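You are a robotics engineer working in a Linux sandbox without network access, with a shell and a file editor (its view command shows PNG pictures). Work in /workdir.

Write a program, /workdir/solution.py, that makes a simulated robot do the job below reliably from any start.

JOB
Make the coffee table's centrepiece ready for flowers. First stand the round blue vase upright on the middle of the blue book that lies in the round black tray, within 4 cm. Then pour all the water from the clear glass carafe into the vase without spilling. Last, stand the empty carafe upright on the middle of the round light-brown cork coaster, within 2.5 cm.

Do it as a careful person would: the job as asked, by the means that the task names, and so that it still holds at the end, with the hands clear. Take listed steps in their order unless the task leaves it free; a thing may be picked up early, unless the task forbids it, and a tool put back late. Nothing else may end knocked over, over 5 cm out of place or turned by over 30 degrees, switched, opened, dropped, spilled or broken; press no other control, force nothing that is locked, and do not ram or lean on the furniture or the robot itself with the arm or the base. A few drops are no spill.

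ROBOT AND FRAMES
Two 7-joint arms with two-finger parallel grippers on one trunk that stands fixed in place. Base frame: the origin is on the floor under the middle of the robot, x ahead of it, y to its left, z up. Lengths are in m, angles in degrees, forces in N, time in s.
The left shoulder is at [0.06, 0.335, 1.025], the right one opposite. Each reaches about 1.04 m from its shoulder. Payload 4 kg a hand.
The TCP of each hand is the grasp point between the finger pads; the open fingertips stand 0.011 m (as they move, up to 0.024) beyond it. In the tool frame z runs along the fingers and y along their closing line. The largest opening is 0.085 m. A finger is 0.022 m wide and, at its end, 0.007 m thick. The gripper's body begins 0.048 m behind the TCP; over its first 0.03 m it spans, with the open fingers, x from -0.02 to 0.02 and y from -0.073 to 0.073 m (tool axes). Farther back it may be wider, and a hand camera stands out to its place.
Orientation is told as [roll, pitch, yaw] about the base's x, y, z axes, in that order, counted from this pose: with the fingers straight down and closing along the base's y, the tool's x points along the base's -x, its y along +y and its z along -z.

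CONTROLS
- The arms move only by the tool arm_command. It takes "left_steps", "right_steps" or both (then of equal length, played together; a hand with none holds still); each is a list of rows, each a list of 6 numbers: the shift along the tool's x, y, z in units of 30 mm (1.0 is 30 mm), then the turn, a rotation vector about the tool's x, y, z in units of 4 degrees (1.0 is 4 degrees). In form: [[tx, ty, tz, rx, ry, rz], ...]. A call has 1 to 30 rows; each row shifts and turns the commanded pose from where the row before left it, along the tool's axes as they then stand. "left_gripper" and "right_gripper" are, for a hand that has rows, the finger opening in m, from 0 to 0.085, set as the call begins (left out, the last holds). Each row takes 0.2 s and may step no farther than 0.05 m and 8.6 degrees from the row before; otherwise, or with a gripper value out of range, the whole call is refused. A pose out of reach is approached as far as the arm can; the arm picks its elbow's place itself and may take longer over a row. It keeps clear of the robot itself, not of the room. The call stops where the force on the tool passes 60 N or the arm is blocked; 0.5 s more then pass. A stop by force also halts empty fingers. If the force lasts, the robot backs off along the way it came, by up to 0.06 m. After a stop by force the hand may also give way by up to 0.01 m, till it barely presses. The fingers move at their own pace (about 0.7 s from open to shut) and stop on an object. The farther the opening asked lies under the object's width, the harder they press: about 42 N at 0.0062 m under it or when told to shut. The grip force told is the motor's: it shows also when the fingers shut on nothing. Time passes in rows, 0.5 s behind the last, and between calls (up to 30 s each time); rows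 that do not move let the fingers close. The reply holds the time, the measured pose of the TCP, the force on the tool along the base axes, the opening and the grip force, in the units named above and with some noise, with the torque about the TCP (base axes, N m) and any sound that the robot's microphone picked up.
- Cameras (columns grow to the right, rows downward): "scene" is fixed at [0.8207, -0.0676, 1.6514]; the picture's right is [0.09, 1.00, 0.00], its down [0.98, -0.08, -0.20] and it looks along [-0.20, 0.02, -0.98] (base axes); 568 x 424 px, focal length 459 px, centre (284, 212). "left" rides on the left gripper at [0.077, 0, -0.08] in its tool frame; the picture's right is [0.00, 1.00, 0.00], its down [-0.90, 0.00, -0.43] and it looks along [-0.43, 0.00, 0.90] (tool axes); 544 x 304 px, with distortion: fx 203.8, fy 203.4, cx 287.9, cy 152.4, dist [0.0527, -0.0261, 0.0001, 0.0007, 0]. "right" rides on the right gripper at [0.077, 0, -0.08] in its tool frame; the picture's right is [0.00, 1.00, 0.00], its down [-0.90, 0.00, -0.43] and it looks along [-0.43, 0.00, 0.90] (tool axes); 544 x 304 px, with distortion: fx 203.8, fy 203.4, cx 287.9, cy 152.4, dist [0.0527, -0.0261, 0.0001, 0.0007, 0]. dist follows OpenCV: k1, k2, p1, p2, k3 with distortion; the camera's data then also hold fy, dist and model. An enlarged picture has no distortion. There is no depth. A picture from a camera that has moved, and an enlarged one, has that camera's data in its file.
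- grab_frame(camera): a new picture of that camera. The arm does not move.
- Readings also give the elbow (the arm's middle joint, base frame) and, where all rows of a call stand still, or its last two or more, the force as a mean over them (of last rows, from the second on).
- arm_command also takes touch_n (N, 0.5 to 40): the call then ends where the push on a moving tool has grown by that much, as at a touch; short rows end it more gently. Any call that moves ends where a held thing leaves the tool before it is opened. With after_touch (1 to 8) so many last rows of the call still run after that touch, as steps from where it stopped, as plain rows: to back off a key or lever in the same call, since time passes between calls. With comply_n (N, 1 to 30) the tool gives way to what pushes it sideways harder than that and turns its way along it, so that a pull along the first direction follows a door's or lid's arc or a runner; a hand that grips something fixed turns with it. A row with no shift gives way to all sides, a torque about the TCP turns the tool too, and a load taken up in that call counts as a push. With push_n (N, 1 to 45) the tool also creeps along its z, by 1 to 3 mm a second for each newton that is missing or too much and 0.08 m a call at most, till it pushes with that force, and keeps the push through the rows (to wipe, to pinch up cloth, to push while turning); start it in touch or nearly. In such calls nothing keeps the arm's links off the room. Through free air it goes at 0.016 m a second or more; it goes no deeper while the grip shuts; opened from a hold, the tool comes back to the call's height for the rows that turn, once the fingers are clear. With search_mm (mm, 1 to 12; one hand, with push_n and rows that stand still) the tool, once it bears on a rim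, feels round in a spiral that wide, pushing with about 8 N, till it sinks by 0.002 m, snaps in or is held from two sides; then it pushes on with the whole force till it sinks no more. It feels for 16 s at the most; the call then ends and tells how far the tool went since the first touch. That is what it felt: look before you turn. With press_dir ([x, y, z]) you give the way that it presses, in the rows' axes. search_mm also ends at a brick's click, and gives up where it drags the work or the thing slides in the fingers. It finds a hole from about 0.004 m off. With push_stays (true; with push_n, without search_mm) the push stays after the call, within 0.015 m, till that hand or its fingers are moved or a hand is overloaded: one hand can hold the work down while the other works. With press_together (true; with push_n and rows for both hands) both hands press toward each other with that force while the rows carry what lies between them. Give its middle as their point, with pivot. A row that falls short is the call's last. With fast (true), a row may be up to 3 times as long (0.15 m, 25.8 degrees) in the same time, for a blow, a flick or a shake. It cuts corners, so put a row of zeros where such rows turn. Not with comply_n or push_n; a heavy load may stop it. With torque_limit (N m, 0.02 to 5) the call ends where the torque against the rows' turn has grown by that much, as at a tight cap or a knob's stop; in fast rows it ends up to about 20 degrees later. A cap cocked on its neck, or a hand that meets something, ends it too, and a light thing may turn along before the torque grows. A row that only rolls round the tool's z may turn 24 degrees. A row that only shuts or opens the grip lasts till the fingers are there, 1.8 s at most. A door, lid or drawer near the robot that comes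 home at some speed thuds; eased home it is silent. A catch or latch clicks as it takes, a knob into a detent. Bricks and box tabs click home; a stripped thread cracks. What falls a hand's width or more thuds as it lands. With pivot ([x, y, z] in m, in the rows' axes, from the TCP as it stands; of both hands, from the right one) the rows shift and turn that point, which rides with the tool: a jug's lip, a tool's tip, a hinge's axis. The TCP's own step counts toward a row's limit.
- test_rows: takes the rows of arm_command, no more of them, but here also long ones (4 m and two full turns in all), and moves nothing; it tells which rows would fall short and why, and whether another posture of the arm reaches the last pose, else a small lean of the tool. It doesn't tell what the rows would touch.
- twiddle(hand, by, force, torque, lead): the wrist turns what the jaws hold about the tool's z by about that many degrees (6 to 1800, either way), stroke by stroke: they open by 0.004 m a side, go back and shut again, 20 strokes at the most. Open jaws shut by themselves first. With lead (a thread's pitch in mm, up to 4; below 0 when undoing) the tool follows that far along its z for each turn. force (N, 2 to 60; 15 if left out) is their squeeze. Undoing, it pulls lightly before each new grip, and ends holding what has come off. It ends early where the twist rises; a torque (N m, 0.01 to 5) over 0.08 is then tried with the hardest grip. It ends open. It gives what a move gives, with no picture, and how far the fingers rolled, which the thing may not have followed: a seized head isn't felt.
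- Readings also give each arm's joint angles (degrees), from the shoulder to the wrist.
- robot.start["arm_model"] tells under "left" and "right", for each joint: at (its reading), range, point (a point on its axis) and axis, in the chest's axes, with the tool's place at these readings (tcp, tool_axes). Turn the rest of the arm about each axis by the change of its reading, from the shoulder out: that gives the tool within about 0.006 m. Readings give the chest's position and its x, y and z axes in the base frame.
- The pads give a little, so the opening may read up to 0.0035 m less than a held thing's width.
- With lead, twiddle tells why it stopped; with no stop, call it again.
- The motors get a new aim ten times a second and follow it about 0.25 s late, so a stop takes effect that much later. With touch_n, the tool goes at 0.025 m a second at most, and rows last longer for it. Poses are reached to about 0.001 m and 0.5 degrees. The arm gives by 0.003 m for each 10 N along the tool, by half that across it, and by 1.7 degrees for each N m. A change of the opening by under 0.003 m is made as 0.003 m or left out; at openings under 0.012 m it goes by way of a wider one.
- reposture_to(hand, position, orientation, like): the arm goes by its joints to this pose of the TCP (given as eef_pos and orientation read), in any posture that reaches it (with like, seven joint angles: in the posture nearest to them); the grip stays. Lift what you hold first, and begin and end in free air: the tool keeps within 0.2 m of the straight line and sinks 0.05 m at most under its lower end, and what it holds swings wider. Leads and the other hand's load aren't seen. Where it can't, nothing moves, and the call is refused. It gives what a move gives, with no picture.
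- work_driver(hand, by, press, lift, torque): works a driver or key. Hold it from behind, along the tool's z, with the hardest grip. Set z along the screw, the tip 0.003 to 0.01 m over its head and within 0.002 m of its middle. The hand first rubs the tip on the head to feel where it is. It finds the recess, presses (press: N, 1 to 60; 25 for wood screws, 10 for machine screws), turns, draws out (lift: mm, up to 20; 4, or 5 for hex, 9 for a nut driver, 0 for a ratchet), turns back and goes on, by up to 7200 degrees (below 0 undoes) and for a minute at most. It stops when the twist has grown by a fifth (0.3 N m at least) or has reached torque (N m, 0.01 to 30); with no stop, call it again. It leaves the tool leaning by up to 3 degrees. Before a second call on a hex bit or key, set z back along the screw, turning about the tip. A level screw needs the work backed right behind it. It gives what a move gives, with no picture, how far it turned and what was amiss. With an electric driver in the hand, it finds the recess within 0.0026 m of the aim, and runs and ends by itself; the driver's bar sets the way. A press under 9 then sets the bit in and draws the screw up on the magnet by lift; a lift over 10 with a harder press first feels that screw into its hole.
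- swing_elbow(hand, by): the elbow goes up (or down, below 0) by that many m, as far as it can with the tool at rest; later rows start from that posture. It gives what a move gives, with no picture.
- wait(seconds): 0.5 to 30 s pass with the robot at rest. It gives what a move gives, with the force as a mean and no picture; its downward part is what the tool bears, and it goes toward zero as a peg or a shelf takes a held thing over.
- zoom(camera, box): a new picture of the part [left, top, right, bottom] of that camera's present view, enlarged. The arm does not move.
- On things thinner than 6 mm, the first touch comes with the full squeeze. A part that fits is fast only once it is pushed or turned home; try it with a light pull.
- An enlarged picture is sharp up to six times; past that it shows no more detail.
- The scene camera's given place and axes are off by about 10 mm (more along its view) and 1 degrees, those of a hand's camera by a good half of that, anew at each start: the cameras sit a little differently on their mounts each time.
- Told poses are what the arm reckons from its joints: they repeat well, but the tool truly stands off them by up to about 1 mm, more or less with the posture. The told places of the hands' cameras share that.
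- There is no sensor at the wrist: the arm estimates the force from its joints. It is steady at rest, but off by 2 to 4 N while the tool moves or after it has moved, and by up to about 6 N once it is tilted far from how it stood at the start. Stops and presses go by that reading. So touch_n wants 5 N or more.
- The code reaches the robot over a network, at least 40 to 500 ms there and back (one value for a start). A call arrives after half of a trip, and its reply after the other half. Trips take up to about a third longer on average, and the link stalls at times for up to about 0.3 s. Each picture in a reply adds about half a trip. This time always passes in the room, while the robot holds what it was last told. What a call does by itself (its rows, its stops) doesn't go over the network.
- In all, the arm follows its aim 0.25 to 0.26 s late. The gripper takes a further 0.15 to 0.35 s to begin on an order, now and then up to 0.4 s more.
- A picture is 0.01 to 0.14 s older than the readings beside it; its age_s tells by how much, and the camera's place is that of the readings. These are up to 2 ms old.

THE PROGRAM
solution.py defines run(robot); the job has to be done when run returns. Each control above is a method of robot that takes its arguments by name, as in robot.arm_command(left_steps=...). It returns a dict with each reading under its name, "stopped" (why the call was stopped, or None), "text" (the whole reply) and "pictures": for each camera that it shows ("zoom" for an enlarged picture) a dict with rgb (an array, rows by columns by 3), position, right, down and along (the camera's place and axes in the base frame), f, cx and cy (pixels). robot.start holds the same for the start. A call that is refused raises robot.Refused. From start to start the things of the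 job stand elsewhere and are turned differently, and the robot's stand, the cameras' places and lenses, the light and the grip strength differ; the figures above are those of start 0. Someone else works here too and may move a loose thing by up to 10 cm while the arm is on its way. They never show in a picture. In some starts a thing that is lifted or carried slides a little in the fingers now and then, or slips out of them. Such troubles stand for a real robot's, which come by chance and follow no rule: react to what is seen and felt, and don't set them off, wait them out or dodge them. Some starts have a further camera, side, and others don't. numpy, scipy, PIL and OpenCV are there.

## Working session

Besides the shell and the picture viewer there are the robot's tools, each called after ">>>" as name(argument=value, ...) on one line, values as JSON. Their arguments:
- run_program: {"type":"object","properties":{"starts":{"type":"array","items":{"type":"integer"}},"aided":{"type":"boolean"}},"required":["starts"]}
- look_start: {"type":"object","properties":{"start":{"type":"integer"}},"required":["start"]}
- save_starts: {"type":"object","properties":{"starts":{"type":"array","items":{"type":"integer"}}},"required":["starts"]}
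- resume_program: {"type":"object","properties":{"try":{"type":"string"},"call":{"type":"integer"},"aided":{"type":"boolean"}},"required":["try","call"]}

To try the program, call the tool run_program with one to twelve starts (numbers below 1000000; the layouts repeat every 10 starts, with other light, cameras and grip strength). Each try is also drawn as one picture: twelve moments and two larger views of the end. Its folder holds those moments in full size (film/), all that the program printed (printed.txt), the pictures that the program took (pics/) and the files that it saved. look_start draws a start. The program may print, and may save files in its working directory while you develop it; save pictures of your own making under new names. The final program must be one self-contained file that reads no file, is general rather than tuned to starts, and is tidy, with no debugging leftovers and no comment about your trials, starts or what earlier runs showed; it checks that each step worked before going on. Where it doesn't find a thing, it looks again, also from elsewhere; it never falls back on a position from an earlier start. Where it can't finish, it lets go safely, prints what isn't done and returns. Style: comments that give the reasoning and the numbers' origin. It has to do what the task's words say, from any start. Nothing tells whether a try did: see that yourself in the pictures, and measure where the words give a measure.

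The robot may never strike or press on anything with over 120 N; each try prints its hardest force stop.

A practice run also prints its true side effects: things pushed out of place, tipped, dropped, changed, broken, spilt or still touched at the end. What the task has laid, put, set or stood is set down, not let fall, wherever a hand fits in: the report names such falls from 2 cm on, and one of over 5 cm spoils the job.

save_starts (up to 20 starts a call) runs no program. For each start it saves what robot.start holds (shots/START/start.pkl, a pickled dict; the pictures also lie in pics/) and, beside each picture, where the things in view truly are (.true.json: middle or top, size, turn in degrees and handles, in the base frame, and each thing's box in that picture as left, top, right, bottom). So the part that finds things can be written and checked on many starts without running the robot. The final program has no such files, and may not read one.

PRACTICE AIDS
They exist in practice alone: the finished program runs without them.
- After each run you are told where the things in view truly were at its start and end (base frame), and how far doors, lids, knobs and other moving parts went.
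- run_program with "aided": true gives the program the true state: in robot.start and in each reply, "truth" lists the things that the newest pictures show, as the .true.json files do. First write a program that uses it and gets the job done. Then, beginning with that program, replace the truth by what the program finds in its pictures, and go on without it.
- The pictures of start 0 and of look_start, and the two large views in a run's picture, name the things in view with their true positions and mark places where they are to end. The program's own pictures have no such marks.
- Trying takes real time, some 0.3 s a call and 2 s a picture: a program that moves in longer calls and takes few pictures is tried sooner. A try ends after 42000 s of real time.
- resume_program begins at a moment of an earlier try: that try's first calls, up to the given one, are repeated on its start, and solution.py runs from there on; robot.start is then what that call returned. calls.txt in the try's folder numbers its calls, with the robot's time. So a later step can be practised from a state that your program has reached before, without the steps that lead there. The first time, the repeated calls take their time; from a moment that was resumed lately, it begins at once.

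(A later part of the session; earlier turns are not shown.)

```bash
cd /workdir && cat dev/build.sh && wc -l src/*.py && cat src/a_head.py src/c_arm.py
```

```text
#!/bin/bash
cd /workdir
cat src/[a-e]_*.py > solution.py
case $1 in dry) (echo "DRY=True"; cat dev/hooks.py) >> solution.py;; wet) (echo "DRY=False"; cat dev/hooks.py) >> solution.py;; esac
python3 -m py_compile solution.py; date
  102 src/a_head.py
  357 src/b_vision.py
  242 src/c_arm.py
  124 src/d_room.py
  416 src/e_job.py
 1241 total
"""Stand the vase on the book, pour the carafe into it, stand the carafe on the coaster.

Things are found by matching their known outlines to the pictures.  The fixed cameras give
their rough places; the camera of the working hand, calibrated on that hand's own finger
pads, gives the last millimetres and tells how a vessel sits in the grip.  Both vessels are
round and are taken by the neck, so the hand's heading is free at every step and is chosen
for reach and clearance.

Lengths are in m and angles in degrees.  A thing's place is the middle of its underside.
A pose is a 4 x 4 matrix in the base frame.
"""
import itertools

import cv2
import numpy as np
from scipy.optimize import least_squares
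from scipy.spatial.transform import Rotation

UP = np.array([0.0, 0.0, 1.0])
HANDS = ("left", "right")

# Sizes of the furniture and of the things.  The outlines (height, radius) of the two
# vessels were measured in side views.
TABLE_Z = 0.43
BOOK_Z = TABLE_Z + 0.005            # the tray's floor is 5 mm thick
BOOK_SIZE = (0.27, 0.21, 0.022)
TRAY_HEIGHT = 0.121                 # to the top of its handles
COASTER_RADIUS, COASTER_HEIGHT = 0.05, 0.006
OUTLINE = {
    "vase": np.array([(0, .036), (.015, .044), (.035, .056), (.055, .065), (.075, .0685),
                      (.09, .066), (.1, .062), (.12, .052), (.14, .0415), (.155, .034),
                      (.162, .033), (.17, .034), (.19, .037)]),
    "carafe": np.array([(0, .047), (.01, .049), (.11, .049), (.125, .046), (.15, .038),
                        (.18, .028), (.197, .027), (.215, .029), (.25, .037)]),
}
HEIGHT = {"vase": 0.19, "carafe": 0.25, "book": BOOK_SIZE[2], "coaster": COASTER_HEIGHT}
RIM_RADIUS = 0.0365                 # outside, the same on both vessels
# Height of the grasp: the waist of the neck, the only part that fits between the fingers.
NECK = {"vase": 0.168, "carafe": 0.198}
MASS = {"vase": 1.0, "carafe": 0.8}     # kg, from the force on the tool


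class Trouble(Exception):
    """A step did not work out; the job is taken up again from what is then seen."""


# ---------------------------------------------------------------------------- geometry

def pose(position, axes=np.eye(3)):
    result = np.eye(4)
    result[:3, :3], result[:3, 3] = axes, position
    return result


def shifted(frame, shift):
    return pose(frame[:3, 3] + shift, frame[:3, :3])


def carried(frames, points):
    """Points given in each of the frames (..., 4, 4), in base coordinates (..., n, 3)."""
    return points @ np.swapaxes(frames[..., :3, :3], -1, -2) + frames[..., None, :3, 3]


def turn(axis, angle):
    return Rotation.from_rotvec(np.asarray(axis) * angle, degrees=True).as_matrix()


def level(heading):
    """The level unit vector(s) of a heading."""
    a = np.radians(heading)
    return np.stack([np.cos(a), np.sin(a), np.zeros_like(a)], -1)


def heading_of(vector):
    return np.degrees(np.arctan2(vector[1], vector[0]))


def apart(a, b):
    """Level distance between two places."""
    return float(np.hypot(a[0] - b[0], a[1] - b[1]))


def tilt_of(frame):
    return float(np.degrees(np.arccos(np.clip(frame[2, 2], -1, 1))))


def difference(a, b):
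    """Distance and angle between two poses."""
    angle = Rotation.from_matrix(a[:3, :3].T @ b[:3, :3]).magnitude()
    return np.linalg.norm(b[:3, 3] - a[:3, 3]), np.degrees(angle)


def ring(radius, height, count=48):
    return radius * level(np.arange(count) * 360 / count) + height * UP


def lattice(spans, step):
    """All points of a grid about zero that reaches +-spans."""
    counts = np.round(np.asarray(spans) / step).astype(int)
    axes = [np.arange(-n, n + 1) * step for n in counts]
    return np.stack(np.meshgrid(*axes, indexing="ij"), -1).reshape(-1, len(axes))


# -------------------------------------------------------------------------------- arms

OPEN = 0.085
LEAST_WIDTH = 0.04                  # fingers nearer than this have neither neck between them
# Most that a row (0.2 s) may shift and turn the tool.
BRISK, STEADY, GENTLE = (0.04, 7.0), (0.025, 4.0), (0.01, 2.0)
# Balls (x, y, z, radius; tool frame) that cover the open fingers, palm, wrist and cameras.
HAND_BALLS = np.array([(0, y * side, z, r) for side in (1, -1) for y, z, r in
                       [(.047, 0, .016), (.055, -.04, .022), (.05, -.085, .026)]]
                      + [(0, 0, -.095, .04), (0, 0, -.15, .048), (0, 0, -.22, .048),
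                         (.082, 0, -.091, .024), (.06, 0, -.15, .045), (-.047, 0, -.105, .028)])
OUT_OF_REACH = 100.0                # cost of a way that cannot be gone
# Stretched out with a load, the arm sags at its second joint.  With the arm's weight lumped
# at elbow, wrist and TCP (kg), that begins at this moment (kg m).
ARM_MASSES, SAG = (2.0, 2.0, 1.0), 3.63


def tool_axes(heading, dip):
    """Fingers along `heading`, `dip` below level, closing level, with the camera on top."""
    return turn(UP, heading) @ turn([0, 1, 0], 90 + dip) @ turn(UP, 180)


def resample(ways, shares, pace):
    """Poses at the given shares (0 to 1) of each of the ways (m, n, 4, 4), and the ways'
    lengths in rows at that pace."""
    count = len(ways)
    shifts = np.diff(ways[..., :3, 3], axis=1)
    turns = np.swapaxes(ways[:, :-1, :3, :3], -1, -2) @ ways[:, 1:, :3, :3]
    turns = Rotation.from_matrix(turns.reshape(-1, 3, 3)).as_rotvec().reshape(count, -1, 3)
    rows = 1e-9 + np.maximum(np.linalg.norm(shifts, axis=-1) / pace[0],
                             np.degrees(np.linalg.norm(turns, axis=-1)) / pace[1])
    ends = np.cumsum(rows, 1)
    wanted = ends[:, -1:] * shares
    leg = np.arange(count)[:, None], (wanted[..., None] > ends[:, None, :-1]).sum(-1)
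    part = (1 - (ends[leg] - wanted) / rows[leg])[..., None]
    poses = ways[leg]
    poses[..., :3, 3] += part * shifts[leg]
    poses[..., :3, :3] = poses[..., :3, :3] @ Rotation.from_rotvec(
        (part * turns[leg]).reshape(-1, 3)).as_matrix().reshape(count, -1, 3, 3)
    return poses, ends[:, -1]


def rows_through(poses):
    """The rows of arm_command that lead from the first pose through the others."""
    steps = np.linalg.inv(poses[:-1]) @ poses[1:]
    turns = Rotation.from_matrix(steps[:, :3, :3]).as_rotvec(degrees=True)
    return np.c_[steps[:, :3, 3] / 0.03, turns / 4].tolist()


def gap_to(name, place, points):
    """Distance from points to a standing vessel, taken as a stack of discs."""
    away = np.linalg.norm(points[..., :2] - place[:2], axis=-1)
    gap = np.full(away.shape, np.inf)
    for height in np.linspace(0, HEIGHT[name], 12):
        radius = np.interp(height, *OUTLINE[name].T)
        gap = np.minimum(gap, np.hypot(np.maximum(away - radius, 0),
                                       points[..., 2] - place[2] - height))
    return gap


class Arm:
    def __init__(self, robot, hand):
        self.robot, self.hand, self.reply = robot, hand, robot.start
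        self.side = 1 if hand == "left" else -1
        self.mount = MOUNT
        self.held = None            # the name of the vessel in the grip
        self.hold = None            # its pose in the tool frame; its x is the hand's heading
        self.seat = None            # that pose as the fingers closed
        model = robot.start["arm_model"][hand]
        chest = pose(robot.start["chest position"], np.transpose(robot.start["chest axes"]))
        self.zero, self.limits = np.array(model["at"]), np.transpose(model["range"])
        self.pivots = carried(chest, np.array(model["point"]))
        axes = np.array(model["axis"]) @ chest[:3, :3].T
        self.axes = axes / np.linalg.norm(axes, axis=1, keepdims=True)
        self.tool = chest @ pose(model["tcp"], np.transpose(model["tool_axes"]))
        self.shoulder = self.pivots[1]

    def read(self, key):
        return np.array(self.reply[f"{self.hand}_{key}"], float)

    @property
    def pose(self):
        told = Rotation.from_euler("xyz", self.read("orientation"), degrees=True).as_matrix()
        return pose(self.read("eef_pos"), told @ np.diag([-1.0, 1.0, -1.0]))

    def headings(self, place, spread=90, step=15):
        """Headings to try at a place, about the line from the shoulder."""
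        return heading_of(place - self.shoulder) + np.arange(-spread, spread + 1, step)

    # Planning

    def forward(self, joints):
        """Tool poses, joint points and joint axes for joint angles (m, 7)."""
        frame = np.tile(np.eye(4), (len(joints), 1, 1))
        points, axes = [], []
        for pivot, axis, angle in zip(self.pivots, self.axes, np.radians(joints - self.zero).T):
            points.append(frame[:, :3, :3] @ pivot + frame[:, :3, 3])
            axes.append(frame[:, :3, :3] @ axis)
            link = np.tile(np.eye(4), (len(joints), 1, 1))
            link[:, :3, :3] = Rotation.from_rotvec(angle[:, None] * axis).as_matrix()
            link[:, :3, 3] = pivot - link[:, :3, :3] @ pivot
            frame = frame @ link
        return frame @ self.tool, np.stack(points, 1), np.stack(axes, 1)

    def strain(self, joints):
        """How deep (0 to +-1) each joint is in the last 40 degrees before a stop."""
        return (joints - np.clip(joints, self.limits[0] + 40, self.limits[1] - 40)) / 40

    def follow(self, joints, goals):
        """Take joint angles (m, 7) to nearby poses by the least motion, leaning away from the
        stops, much as the robot does.  Gives the angles, joint points and axes, and the miss."""
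        for attempt in range(4):
            tool, points, axes = self.forward(joints)
            twist = Rotation.from_matrix(goals[:, :3, :3] @ np.swapaxes(tool[:, :3, :3], 1, 2))
            miss = np.c_[goals[:, :3, 3] - tool[:, :3, 3], 0.3 * twist.as_rotvec()]
            if attempt == 3:
                return joints, points, axes, np.linalg.norm(miss, axis=1)
            effect = np.concatenate([np.cross(axes, tool[:, None, :3, 3] - points), 0.3 * axes], 2)
            jacobian = np.swapaxes(effect, 1, 2)
            ease = -0.1 * (attempt == 0) * self.strain(joints)[..., None]
            change = ease + effect @ np.linalg.solve(jacobian @ effect + 2e-4 * np.eye(6),
                                                     miss[..., None] - jacobian @ ease)
            joints = np.clip(joints + np.clip(np.degrees(change[..., 0]), -25, 25), *self.limits)

    def burden(self, tools, points, axes, name, hold):
        """The cost of the moment at the shoulder, rising over its last tenth before the sag."""
        vessel = carried(tools @ hold, [HEIGHT[name] * 0.4 * UP])[:, 0]
        places = (points[:, 3], points[:, 5], tools[:, :3, 3], vessel)
        lever = sum(mass * (place - points[:, 1])
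                    for mass, place in zip((*ARM_MASSES, MASS[name]), places))
        share = np.abs(np.cross(lever, axes[:, 1])[:, 2]) / SAG
        return 3 * np.clip(10 * share - 9, 0, None) ** 2 + 20 * (share > 1)

    def costs(self, plans, obstacles, load=None):
        """Rate plans by nearness to joint stops and to things, by burden and by length.  A plan
        is a list of legs, a leg a list of poses; `obstacles` has a {name: place} for each leg.
        `load` is the name and hold of a vessel that is yet to be taken."""
        count, load = len(plans), (self.held, self.hold) if self.held else load
        joints = np.tile(self.read("joint angles"), (count, 1))
        here = np.tile(self.pose, (count, 1, 1, 1))
        balls = HAND_BALLS
        if self.held:
            skin = np.concatenate([ring(np.interp(z, *OUTLINE[self.held].T), z, 10)
                                   for z in (0, 0.075, 0.125)])
            balls = np.r_[balls, np.c_[carried(self.hold, skin), np.full(len(skin), 0.004)]]
        radii = np.r_[balls[:, 3], [0.06] * 3]      # and the elbow, the forearm and the wrist
        total = np.zeros(count)
        for legs, things in zip(zip(*plans), obstacles):
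            ways = np.concatenate([here, np.array(legs)], 1)
            rows = resample(ways, np.ones(1), BRISK)[1]
            steps = int(rows.max() / 1.3) + 1
            poses = resample(ways, np.arange(1, steps + 1) / steps, BRISK)[0]
            worst, gap = np.zeros(count), np.full(count, np.inf)
            for goals in np.swapaxes(poses, 0, 1):
                joints, points, axes, miss = self.follow(joints, goals)
                worst = np.maximum(worst, (self.strain(joints) ** 2).sum(1)
                                   + (self.burden(goals, points, axes, *load) if load else 0)
                                   + (miss > 0.003) * OUT_OF_REACH * (0.1 + miss))
                body = np.concatenate([carried(goals, balls[:, :3]), points[:, 3:6]], 1)
                for name, place in things.items():
                    gap = np.minimum(gap, (gap_to(name, place, body) - radii).min(1))
            total += (worst + 0.01 * rows + 4 * np.clip(1 - gap / 0.06, 0, 1) ** 2
                      + OUT_OF_REACH * (gap < 0.006))
            here = ways[:, -1:]
        return total

    def can_go(self, way):
        rows = rows_through(np.array([self.pose, *way]))
        try:
            reply = self.robot.test_rows(**{f"{self.hand}_steps": rows})
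        except self.robot.Refused:
            return False
        return f"{self.hand} hand would fall short" not in reply

    def choose(self, plans, obstacles, load=None, extra=0.0):
        """The index of the cheapest plan that the robot itself says it can follow."""
        costs = self.costs(plans, obstacles, load) + extra
        for index in np.argsort(costs)[:40]:
            if costs[index] < OUT_OF_REACH and self.can_go(sum(plans[index], [])):
                return index
        raise Trouble(f"the {self.hand} arm finds no clear way")

    # Moving

    def command(self, rows, **options):
        self.reply = self.robot.arm_command(**{f"{self.hand}_steps": rows}, **options)
        stopped = self.reply["stopped"]
        if self.held and (self.read("width") < LEAST_WIDTH or "left the tool" in (stopped or "")):
            name, self.held = self.held, None
            raise Trouble(f"the {name} has slipped out of the fingers")
        return stopped

    def move(self, way, pace, **options):
        """Go through the poses, easing in and out so that nothing sloshes or swings."""
        ways = np.array([[self.pose, *way]])
        length = resample(ways, np.ones(1), pace)[1][0]
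        calls = int(length / 27) + 1
        count = int(length / calls) + 3
        speeds = np.minimum(np.minimum(np.arange(count), np.arange(count)[::-1]) + 1, 3)
        for call in range(calls):
            poses = resample(ways, (call + np.cumsum(speeds) / speeds.sum()) / calls, pace)[0][0]
            stopped = self.command(rows_through(np.array([self.pose, *poses])), **options)
            distance, angle = difference(self.pose, poses[-1])
            if stopped or distance > 0.015 or angle > 4:
                raise Trouble(f"the {self.hand} hand did not get through: {stopped or 'short'}")

    def settle(self, goal):
        """Take out what is left of a move's error."""
        distance, angle = difference(self.pose, goal)
        if distance > 0.0015 or angle > 1:
            self.move([goal], GENTLE)

    def feel_down(self, depth, force):
        """Sink straight down.  True if something pushed back with that force on the way."""
        depths = np.linspace(0, depth, min(round(depth / 0.0015), 30) + 1)
        way = np.array([shifted(self.pose, -down * UP) for down in depths])
        return bool(self.command(rows_through(way), touch_n=force))

    def grip(self, width):
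        self.command([[0.0] * 6] * 2, **{f"{self.hand}_gripper": width})

    def park(self):
        """Hold the hand high and off to its own side, camera on top.  The joint angles asked
        for put the wrist joints mid-range, which leaves them room to pour either way."""
        for swing, reach in itertools.product((40, 25, 55), (0.6, 0.68)):
            goal = pose(self.shoulder + reach * level(self.side * swing) - 0.1 * UP,
                        tool_axes(self.side * (swing - 25), 35))
            if difference(self.pose, goal)[0] < 0.01:
                return
            angles = Rotation.from_matrix(goal[:3, :3] @ np.diag([-1.0, 1.0, -1.0]))
            try:
                self.reply = self.robot.reposture_to(
                    hand=self.hand, position=goal[:3, 3].tolist(),
                    orientation=angles.as_euler("xyz", degrees=True).tolist(),
                    like=[-swing, 40, 0, 115, 0, -35, 0])
            except self.robot.Refused:
                continue
            if not self.reply["stopped"]:
                return
        raise Trouble(f"the {self.hand} arm cannot get out of the way")
```

```bash
cd /workdir && cat src/b_vision.py src/d_room.py
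```

```text
# ------------------------------------------------------------------------------ vision

# The hand camera's nominal place and its axes (right, down, along) in the tool frame.
MOUNT = np.array([0.077, 0.0, -0.08])
MOUNT_AXES = turn([0, 1, 0], -25.5) @ turn(UP, 90)


class View:
    """A picture with its camera.  Colours are kept as logarithms, so that differences
    between them depend neither on the light nor on the camera's colour cast."""

    def __init__(self, picture):
        self.picture = picture
        self.position = np.array(picture["position"], float)
        told = np.array([picture[key] for key in ("right", "down", "along")], float)
        self.axes = Rotation.from_matrix(told.T).as_matrix()
        self.rgb = np.asarray(picture["rgb"], np.float32)
        self.size = np.array(self.rgb.shape[1::-1])
        self.blurred = {}

    def project(self, points):
        c = self.picture
        x, y, z = np.moveaxis((points - self.position) @ self.axes, -1, 0)
        z = np.maximum(z, 1e-3)
        x, y = x / z, y / z
        if c.get("dist") is not None:
            k1, k2, p1, p2, k3 = c["dist"]
            x, y = np.clip(x, -3, 3), np.clip(y, -3, 3)
            r = np.minimum(x * x + y * y, 2.6)   # beyond the picture the polynomial folds back
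            gain = 1 + r * (k1 + r * (k2 + r * k3))
            x, y = (x * gain + 2 * p1 * x * y + p2 * (r + 2 * x * x),
                    y * gain + p1 * (r + 2 * y * y) + 2 * p2 * x * y)
        return np.stack([c["f"] * x + c["cx"], c.get("fy", c["f"]) * y + c["cy"]], -1)

    def shows(self, points):
        pixels = self.project(points)
        return np.all((pixels > 0) & (pixels < self.size), -1)

    def pixel_size(self, point):
        return max((point - self.position) @ self.axes[:, 2], 0.04) / self.picture["f"]

    def colours(self, points, blur):
        """Log red, green and blue at points (m, n, 3); NaN outside the picture."""
        sigma = 0.6 * 1.5 ** round(np.log(max(blur, 0.6) / 0.6) / np.log(1.5))
        if sigma not in self.blurred:
            # The 12 grey levels keep the grain of dark parts from looking like edges.
            self.blurred[sigma] = np.log(cv2.GaussianBlur(self.rgb, (0, 0), sigma) + 12)
        pixels = (self.project(points) - 0.5).astype(np.float32)
        found = cv2.remap(self.blurred[sigma], pixels, None, cv2.INTER_LINEAR,
                          borderValue=(np.nan,) * 3)
        return np.moveaxis(found, -1, 0)


def light(colours):
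    return colours.mean(0)


def blue(colours):
    return colours[2] - colours[0]


def yellow(colours):
    """High on cork, low on the pinkish wood."""
    return colours[1] - 0.35 * colours[0] - 0.65 * colours[2]


def vote(contrast, full):
    """Mean evidence (-1 to 1) along an outline.  It levels off at the contrast `full`, so
    that a short strong edge of something else cannot outweigh a whole faint outline."""
    return np.nan_to_num(np.tanh(contrast / full)).mean(-1)


def in_batches(score, candidates):
    return np.concatenate([score(candidates[i:i + 4000]) for i in range(0, len(candidates), 4000)])


def climb(score, start, spans, step, finest):
    """Coarse-to-fine grid search of score(candidates, step); gives the best and its score."""
    best, spans = np.asarray(start, float), np.asarray(spans, float)
    while True:
        candidates = best + lattice(spans, step)
        scores = in_batches(lambda batch: score(batch, step), candidates)
        best = candidates[np.argmax(scores)]
        if step <= finest:
            return best, float(scores.max())
        spans, step = np.where(spans > 0, 1.5 * step, 0), step / 2


def vase_contour(eye):
    """Points, with outward normals, where rays from `eye` graze a vase at the origin."""
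    heights, radii = OUTLINE["vase"].T
    z = np.linspace(0.005, 0.188, 500)
    r = np.convolve(np.interp(np.pad(z, 12, "reflect", reflect_type="odd"), heights, radii),
                    np.ones(25) / 25, "valid")
    slope = np.gradient(r, z)
    cosine = (r + slope * (eye[2] - z)) / max(np.hypot(*eye[:2]), 1e-6)
    # Seen from above the contour runs round the belly, seen from the side it runs upward:
    # take points evenly both in angle and in height.
    belly = np.flatnonzero((z > 0.03) & (z < 0.105))
    grazing = [(i, np.degrees(np.arccos(cosine[i]))) for i in range(0, len(z), 25)
               if abs(cosine[i]) < 1]
    for angle in np.arange(5, 180, 10):
        crossings = np.flatnonzero(np.diff(np.sign(cosine[belly] - np.cos(np.radians(angle)))))
        grazing += [(belly[i], angle) for i in crossings[:1]]
    points, normals = list(ring(RIM_RADIUS, 0.189, 36)), list(ring(1, 0, 36))
    for (i, angle), side in itertools.product(grazing, (1, -1)):
        outward = level(heading_of(eye) + side * angle)
        point = r[i] * outward + z[i] * UP
        if not behind_mouth(point, eye, RIM_RADIUS + 0.001):
            points.append(point)
            normals.append((outward - slope[i] * UP) / np.hypot(1, slope[i]))
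    return np.array(points), np.array(normals)


def behind_mouth(points, eye, radius):
    """Whether the rays to these points pass the vase's top within `radius` of its axis."""
    share = (HEIGHT["vase"] - points[..., 2:]) / (eye[2] - points[..., 2:] + 1e-9)
    return np.linalg.norm((points + share * (eye - points))[..., :2], axis=-1) < radius


def match_vase(view, places, step):
    """A blue body that stands out along its contour, and a dark throat."""
    middle = places.mean(0)
    eye, pixel = view.position - middle, view.pixel_size(middle + 0.17 * UP)
    gap = max(step, 1.2 * pixel)

    def at(points):
        return view.colours(places[:, None] + points, 0.5 * gap / pixel)

    points, normals = vase_contour(eye)
    inside, outside = at(points - gap * normals), at(points + gap * normals)
    # The vase is bluer than wood and tray, and darker than the blue book.
    contour = np.maximum(blue(inside) - blue(outside), outside[1] - inside[1])
    contour *= np.clip(blue(inside) / 0.3, 0, 1)
    # The dark ends at the narrowest of the neck, or at the rim where that hides the neck.
    neck, outward = ring(0.027, 0.16), ring(1, 0)
    throat = np.where(behind_mouth(neck, eye, 0.0325)[:, None], neck, ring(0.0325, 0.19))
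    dark = at(throat + gap * outward)[2] - at(throat - gap * outward)[2]
    return 0.6 * vote(contour, 0.6) + 0.4 * vote(dark, 0.6)


def match_rim(view, centres, outward, step):
    """The carafe's rim: the cut edge of its 3 mm wall shows as a dark line."""
    pixel = view.pixel_size(centres.mean(0))
    gap = max(0.0015 + 1.5 * pixel, 1.5 * step)
    inner, line, outer = (light(view.colours(centres[:, None] + (0.035 + d) * outward,
                                             max(0.5 * step, 0.0005) / pixel))
                          for d in (-gap, 0, gap))
    return vote(np.maximum(np.minimum(inner, outer) - line, -0.03), 0.25)


def water_contrast(view, places):
    """How much greyer than its surroundings the water in the carafe's foot is."""
    blur = 0.003 / view.pixel_size(places.mean(0))
    inside, outside = (blue(view.colours(places[:, None] + ring(r, 0.027, 24), blur))
                       for r in (0.033, 0.062))
    return vote(inside - outside, 0.12)


def match_carafe(view, places, step):
    return match_rim(view, places + HEIGHT["carafe"] * UP, ring(1, 0, 72), step)


def all_round(contrast):
    """The weaker of each two opposite points of a ring: a straight edge scores nothing."""
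    return np.minimum(*np.split(contrast, 2, axis=-1))


def match_coaster(view, places, step):
    """A disc yellower than the wood on all sides; the rug has much the same colour."""
    pixel = view.pixel_size(places.mean(0))
    gap = max(step, 1.5 * pixel, 0.002)
    core, inside, outside = (
        yellow(view.colours(places[:, None] + ring(r, COASTER_HEIGHT), 0.5 * gap / pixel))
        for r in (0.025, COASTER_RADIUS - gap, COASTER_RADIUS + gap))
    return (0.3 * vote(inside - outside, 0.15)
            + 0.7 * vote(all_round(np.minimum(core, inside) - outside), 0.06))


def match_book(view, candidates, step):
    """A bright oblong on the black tray.  Candidates are x, y and the turn, the turn as the
    arc that it makes at 0.15 m, so that one grid step suits all three."""
    places = np.c_[candidates[:, :2], np.full(len(candidates), BOOK_Z + BOOK_SIZE[2])]
    pixel = view.pixel_size(places.mean(0))
    gap = max(step, 1.5 * pixel)
    along, ends = np.linspace(-0.9, 0.9, 12), np.ones(12)
    edge = np.r_[np.c_[along, ends], np.c_[along, -ends], np.c_[ends, along], np.c_[-ends, along]]
    yaw = np.degrees(candidates[:, 2] / 0.15)
    axes = np.stack([level(yaw), level(yaw + 90)], 1)
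    inside, outside = (
        view.colours(places[:, None] + edge * (np.array(BOOK_SIZE[:2]) / 2 + d) @ axes,
                     0.5 * gap / pixel)[2] for d in (-gap, gap))
    return vote(inside - outside, 0.8)


def glimpse(view, name, places):
    """A cheap sign of a thing, for sweeping the whole table."""
    blur = 0.004 / view.pixel_size(places.mean(0))

    def at(radius, height):
        return view.colours(places[:, None] + ring(radius, height, 16), blur)

    if name == "vase":
        body = at(0.047, 0.13)
        return (vote(blue(body) - 0.3, 0.3)
                + vote(np.minimum(body[2] - at(0.008, 0.18)[2], blue(body)), 0.6)
                + vote(blue(body) - blue(at(0.1, 0.075)), 0.6))
    if name == "book":
        cover = at(0.09, BOOK_SIZE[2])
        return vote(blue(cover) - 0.1, 0.3) + vote(cover[2] - at(0.18, 0)[2], 0.8)
    if name == "coaster":
        return vote(all_round(yellow(at(0.036, 0)) - yellow(at(0.062, 0))), 0.06)
    return (match_rim(view, places + HEIGHT[name] * UP, ring(1, 0, 24), 0.003)
            + 0.3 * water_contrast(view, places))


def fit(view, name, guess, reach, rise=0.0):
    """The best place within `reach` (and `rise` in height) of a guess, and its score."""
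    pixel = view.pixel_size(guess + HEIGHT[name] * UP)
    if name == "book":
        def score(candidates, step):
            return match_book(view, candidates, step)
        best, quality = climb(score, [*guess[:2], 0], [reach, reach, 0.24], 0.012, 0.001)
        return np.array([*best[:2], BOOK_Z]), quality
    match, step = {"vase": (match_vase, 0.004), "carafe": (match_carafe, 0.002),
                   "coaster": (match_coaster, 0.005)}[name]
    return climb(lambda places, s: match(view, places, s), guess, [reach, reach, rise],
                 step, max(pixel / 3, 0.00025))


def sweep(view, name, middle, spans):
    """The likeliest places of a thing in a region, best first, each with its score."""
    places = middle + lattice([*spans, 0], 0.003 if name == "carafe" else 0.008)
    places = places[view.shows(places + HEIGHT[name] * UP)]
    if not len(places):
        return []
    signs = in_batches(lambda batch: glimpse(view, name, batch), places)
    found = []
    for _ in range(3):
        peak = places[np.argmax(signs)]
        found.append(fit(view, name, peak, {"book": 0.05, "carafe": 0.008}.get(name, 0.025)))
        signs[np.linalg.norm(places - peak, axis=1) < 0.04] = -9
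    return sorted(found, key=lambda item: -item[1])


def slid(name, changes):
    """A vessel's poses after slides in the grip: x, y, z, and its lean toward x and y about
    the neck.  A lean is the arc that it makes at 0.06 m, so that one step suits all five."""
    frames = np.tile(np.eye(4), (len(changes), 1, 1))
    turns = np.c_[-changes[:, 4], changes[:, 3], np.zeros(len(changes))] / 0.06
    frames[:, :3, :3] = Rotation.from_rotvec(turns).as_matrix()
    frames[:, :3, 3] = changes[:, :3] + NECK[name] * (UP - frames[:, :3, 2])
    return frames


def match_held(view, name, frames, step):
    """The hand's camera looks down into a held vessel.  The rim tells where it is; rings
    deeper inside tell how it leans."""
    def across(radius, height, width, arc=(0, 352.5), slope=0.0):
        """Colours just inside, on and just outside an arc; 0 degrees is its far side."""
        outward = level(np.linspace(*arc, 48))
        points = radius * outward + (height + slope * radius * outward[:, :1]) * UP
        pixel = view.pixel_size(points.mean(0))
        doubt = step * max(1, abs(height - NECK[name]) / 0.06)
        gap = max(width + 1.5 * pixel, doubt)
        return [view.colours(carried(frames, points + d * gap * outward), 0.5 * doubt / pixel)
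                for d in (-1, 0, 1)]

    if name == "vase":
        (rim, _, beyond), (throat, _, flare), (floor, _, wall) = (
            across(r, z, 0.0004) for r, z in ((0.037, 0.1895), (0.028, 0.16), (0.037, 0.008)))
        # The floor's edge counts only where the dark wall, not the flare, is next to it.
        far_flare = flare[2][:, [-8, 0, 8]].mean(-1, keepdims=True)
        in_sight = np.clip((far_flare - wall[2]) / 0.4 - 1, 0, 1)
        return (vote(np.maximum(blue(rim) - blue(beyond), 0), 1.0) + vote(flare[2] - throat[2], 0.6)
                + vote(in_sight * (light(floor) - light(wall)), 0.2)) / 3

    def line(colours, full, bright=False):
        inner, middle, outer = map(light, colours)
        contrast = np.maximum(np.minimum(inner, outer) - middle, -0.03)
        if bright:
            contrast = np.maximum(contrast, (middle - np.maximum(inner, outer)) / 2)
        return vote(contrast, full)

    # The near rim is a broad dark band; the far rim is a thin line, bright against dark
    # things.  The neck shows where the rays graze it, which is lower on the far side; its near
    # side is left out, as the near rim would be taken for it.
    return (line(across(0.0355, 0.25, 0.0014, (80, 280)), 0.4)
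            + line(across(0.0363, 0.25, 0.0007, (-80, 80)), 0.25, bright=True)
            + line(across(0.0265, 0.1865, 0.002, (-115, 115), slope=-0.3), 0.25)) / 3


def fit_hold(picture, mount, name, hold, gripped=True):
    """A vessel's pose in the tool frame, starting from `hold`, and the match's score."""
    view, inward = View(picture), np.linalg.inv(hold)
    view.position, view.axes = carried(inward, mount)[0], inward[:3, :3] @ MOUNT_AXES

    def score(changes, step):
        # Where the picture leaves doubt: shut pads keep the neck within 2 mm of their middle
        # and within 2 degrees of their plane, and a slide seldom turns it by over 8 degrees.
        frames = slid(name, changes)
        sideways = (hold @ frames)[:, 1]
        doubt = (changes[:, 3] / 0.06 / np.radians(8)) ** 2
        if gripped:
            doubt += (((sideways[:, 3] + NECK[name] * sideways[:, 2]) / 0.002) ** 2
                      + (sideways[:, 2] / np.radians(2)) ** 2)
        return match_held(view, name, frames, step) - 0.01 * doubt

    def refined(change, step):
        for _ in range(40):
            changes = change + lattice([step] * 5, step)
            scores = score(changes, step)
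            if scores.max() > scores[len(scores) // 2]:
                change = changes[np.argmax(scores)]
            elif step > 0.0003:
                step /= 2
            else:
                break
        return hold @ slid(name, change[None])[0], float(scores.max())

    # The vase's neck is straight enough to lean sideways between the pads; the carafe's is not.
    step, sideways = (0.003, 0.006) if name == "vase" else (0.002, 0)
    slides = lattice([0.016, 0, 0.018, 0.014, sideways], step)
    likeliest = slides[np.argsort(-in_batches(lambda batch: score(batch, step), slides))[:5]]
    return max((refined(change, 0.001) for change in (np.zeros(5), *likeliest)),
               key=lambda found: found[1])


def find_mount(picture):
    """The hand camera's true place in the tool frame, from where the open pads show.

    The told place is off by some 5 mm, which is all the room that the open fingers leave
    beside the vase, and along the view by up to 30.  Each edge is given by its ends and the
    way from its dark to its bright side: the pad against the room, and its metal back.
    """
    inner, back, outer, side, tip, root = 0.0425, 0.0438, 0.05, 0.011, 0.011, -0.0265
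    edges = [((-side, inner, -0.02), (-side, inner, 0.009), (0, -1, 0)),
             ((-0.009, inner, tip), (0.009, inner, tip), (0, -1, 0)),
             ((side, 0.0435, tip), (side, 0.049, tip), (0.8, 0, 0.6)),
             ((side, back, -0.024), (side, back, 0.008), (0, 1, 0)),
             ((side, 0.045, root), (side, 0.049, root), (0.7, 0, 0.7)),
             ((side, outer, -0.024), (side, outer, -0.004), (0, -1, 0))]
    points = np.concatenate([np.linspace(a, b, 6) for a, b, _ in edges])
    normals = np.repeat([n for _, _, n in edges], 6, 0)
    points, normals = (np.concatenate([a, a * [1, -1, 1]]) for a in (points, normals))
    view = View(picture)
    view.position, view.axes = np.zeros(3), MOUNT_AXES

    def score(mounts, step):
        gap, pixel = max(step, 0.0007), 0.0005
        dark, bright = (light(view.colours(points + d * normals - mounts[:, None],
                                           0.5 * gap / pixel)) for d in (-gap, gap))
        return vote(bright - dark, 0.5)

    return climb(score, MOUNT, [0.024, 0.021, 0.036], 0.0015, 0.0002)


# -------------------------------------------------------------------- where things are

# The part of the table's plane that the arms can work in: its middle and half its sides.
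WORK_MIDDLE, WORK_SPANS = (0.68, 0.0), (0.45, 0.75)
# Scores that tell a thing from anything else in view (other things reach 0.25, a tray handle
# 0.39 as a rim; the thing itself 0.5 to 1), and the lower one that will do, partly hidden
# as it may be, at the very place where it is expected.
SURE = {"vase": 0.35, "book": 0.5, "carafe": 0.45, "coaster": 0.4}
LIKELY = 0.27
# Close to the hand an outline is long and nothing else resembles it (0.14 at most); in the
# grip even less (0.08), while the carafe's rim against the black tray falls to 0.25.
CLOSE_UP, IN_HAND = 0.22, 0.14
# The height of what a fit mostly goes by.
SEEN_AT = dict(HEIGHT, vase=0.13)


class Room:
    def __init__(self, robot, arms):
        self.robot, self.arms = robot, arms
        self.fixed = [name for name in ("scene", "side") if name in robot.start["pictures"]]
        self.corrections = {camera: np.zeros(6) for camera in self.fixed}
        self.anchors = {camera: [] for camera in self.fixed}    # (point, pixel, doubt in m)
        self.places = {}
        self.sightings = {}         # name: (fixed camera, pixel, the place it took that for)

    def view(self, camera, picture=None, correction=None):
        """A view, by default a new one, with the camera's pose put right."""
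        view = View(picture or self.robot.grab_frame(camera=camera)["pictures"][camera])
        if camera in self.arms:
            arm = self.arms[camera]
            view.position = arm.read("eef_pos") + view.axes @ MOUNT_AXES.T @ arm.mount
        else:
            correction = self.corrections[camera] if correction is None else correction
            view.position = view.position + correction[:3]
            view.axes = turn(correction[3:], 1) @ view.axes
        return view

    def search(self, view, name):
        """The thing's place if this view shows it for sure, else None."""
        middle = np.array([*WORK_MIDDLE, BOOK_Z if name == "book" else TABLE_Z])
        for place, score in sweep(view, name, middle, WORK_SPANS)[:1]:
            floor = self.floor_under(name, place)
            if floor != place[2]:
                place, score = fit(view, name, np.array([*place[:2], floor]), 0.04)
            if score > SURE[name]:
                return place
        return None

    def floor_under(self, name, place):
        if name == "book":
            return BOOK_Z
        for base, reach in (("book", 0.16), ("coaster", COASTER_RADIUS)):
            if name in OUTLINE and base in self.places and apart(place, self.places[base]) < reach:
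                return self.places[base][2] + HEIGHT[base]
        return TABLE_Z

    def anchor(self, camera, point, pixel, doubt):
        """Note that a fixed camera shows a known point at a pixel, and fit its pose anew.
        The told pose counts as good to 12 mm and 1 degree."""
        self.anchors[camera].append((point, pixel, doubt))
        points, pixels, doubts = (np.array(column) for column in zip(*self.anchors[camera]))

        def misfit(correction):
            view = self.view(camera, self.robot.start["pictures"][camera], correction)
            error = (view.project(points) - pixels) * view.pixel_size(point) / doubts[:, None]
            return np.r_[error.ravel(), correction[:3] / 0.012, correction[3:]]

        self.corrections[camera] = least_squares(misfit, self.corrections[camera]).x

    def calibrate(self):
        """From the first pictures, which are all of one moment: the hand cameras by
        their fingers, then the fixed cameras by what the hand cameras see."""
        pictures = self.robot.start["pictures"]
        for hand, arm in self.arms.items():
            arm.mount = find_mount(pictures[hand])[0]
        views = {camera: self.view(camera, pictures[camera]) for camera in (*self.fixed, *HANDS)}
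        for name, camera in itertools.product(HEIGHT, self.fixed):
            rough = self.search(views[camera], name)
            if rough is None:
                continue
            pixel = views[camera].project(rough + SEEN_AT[name] * UP)
            for hand in HANDS:
                place, score = fit(views[hand], name, rough, 0.06)
                whole = views[hand].shows(place + ring(0.17 if name == "book" else 0.05, 0)).all()
                if score > SURE[name] and whole:
                    # Half a degree at the camera, and more where the ray falls flat.
                    ray = place + SEEN_AT[name] * UP - views[hand].position
                    self.anchor(camera, place + SEEN_AT[name] * UP, pixel,
                                0.01 * (ray @ ray) / abs(ray[2]))

    def measured(self, name, place):
        """Take a close look's result, and let the fixed camera learn from it."""
        camera, pixel, seen = self.sightings.pop(name, (None, None, None))
        if camera and apart(seen, place) < 0.015:       # else it was moved in between
            self.anchor(camera, place + SEEN_AT[name] * UP, pixel, 0.0015)
        self.places[name] = place

    def look(self, names, cameras=None):
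        """Look for these things, camera by camera.  Gives the names of those not seen."""
        missing = list(names)
        for camera in cameras or (*self.fixed, *HANDS):
            if not missing:
                break
            view = self.view(camera)
            for name in list(missing):
                place = self.search(view, name)
                if place is not None:
                    # Far hand views are the least exact: they only tell of real moves.
                    if camera in self.fixed:
                        pixel = view.project(place + SEEN_AT[name] * UP)
                        self.sightings[name], self.places[name] = (camera, pixel, place), place
                    elif name not in self.places or apart(place, self.places[name]) > 0.02:
                        self.places[name] = place
                elif (name not in self.places
                      or fit(view, name, self.places[name], 0.008)[1] < LIKELY):
                    continue
                missing.remove(name)
        return missing

    def vessels(self, but=None):
        """What stands tall enough to be in a hand's way."""
        return {name: self.places[name] for name in OUTLINE if name != but and name in self.places}
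```

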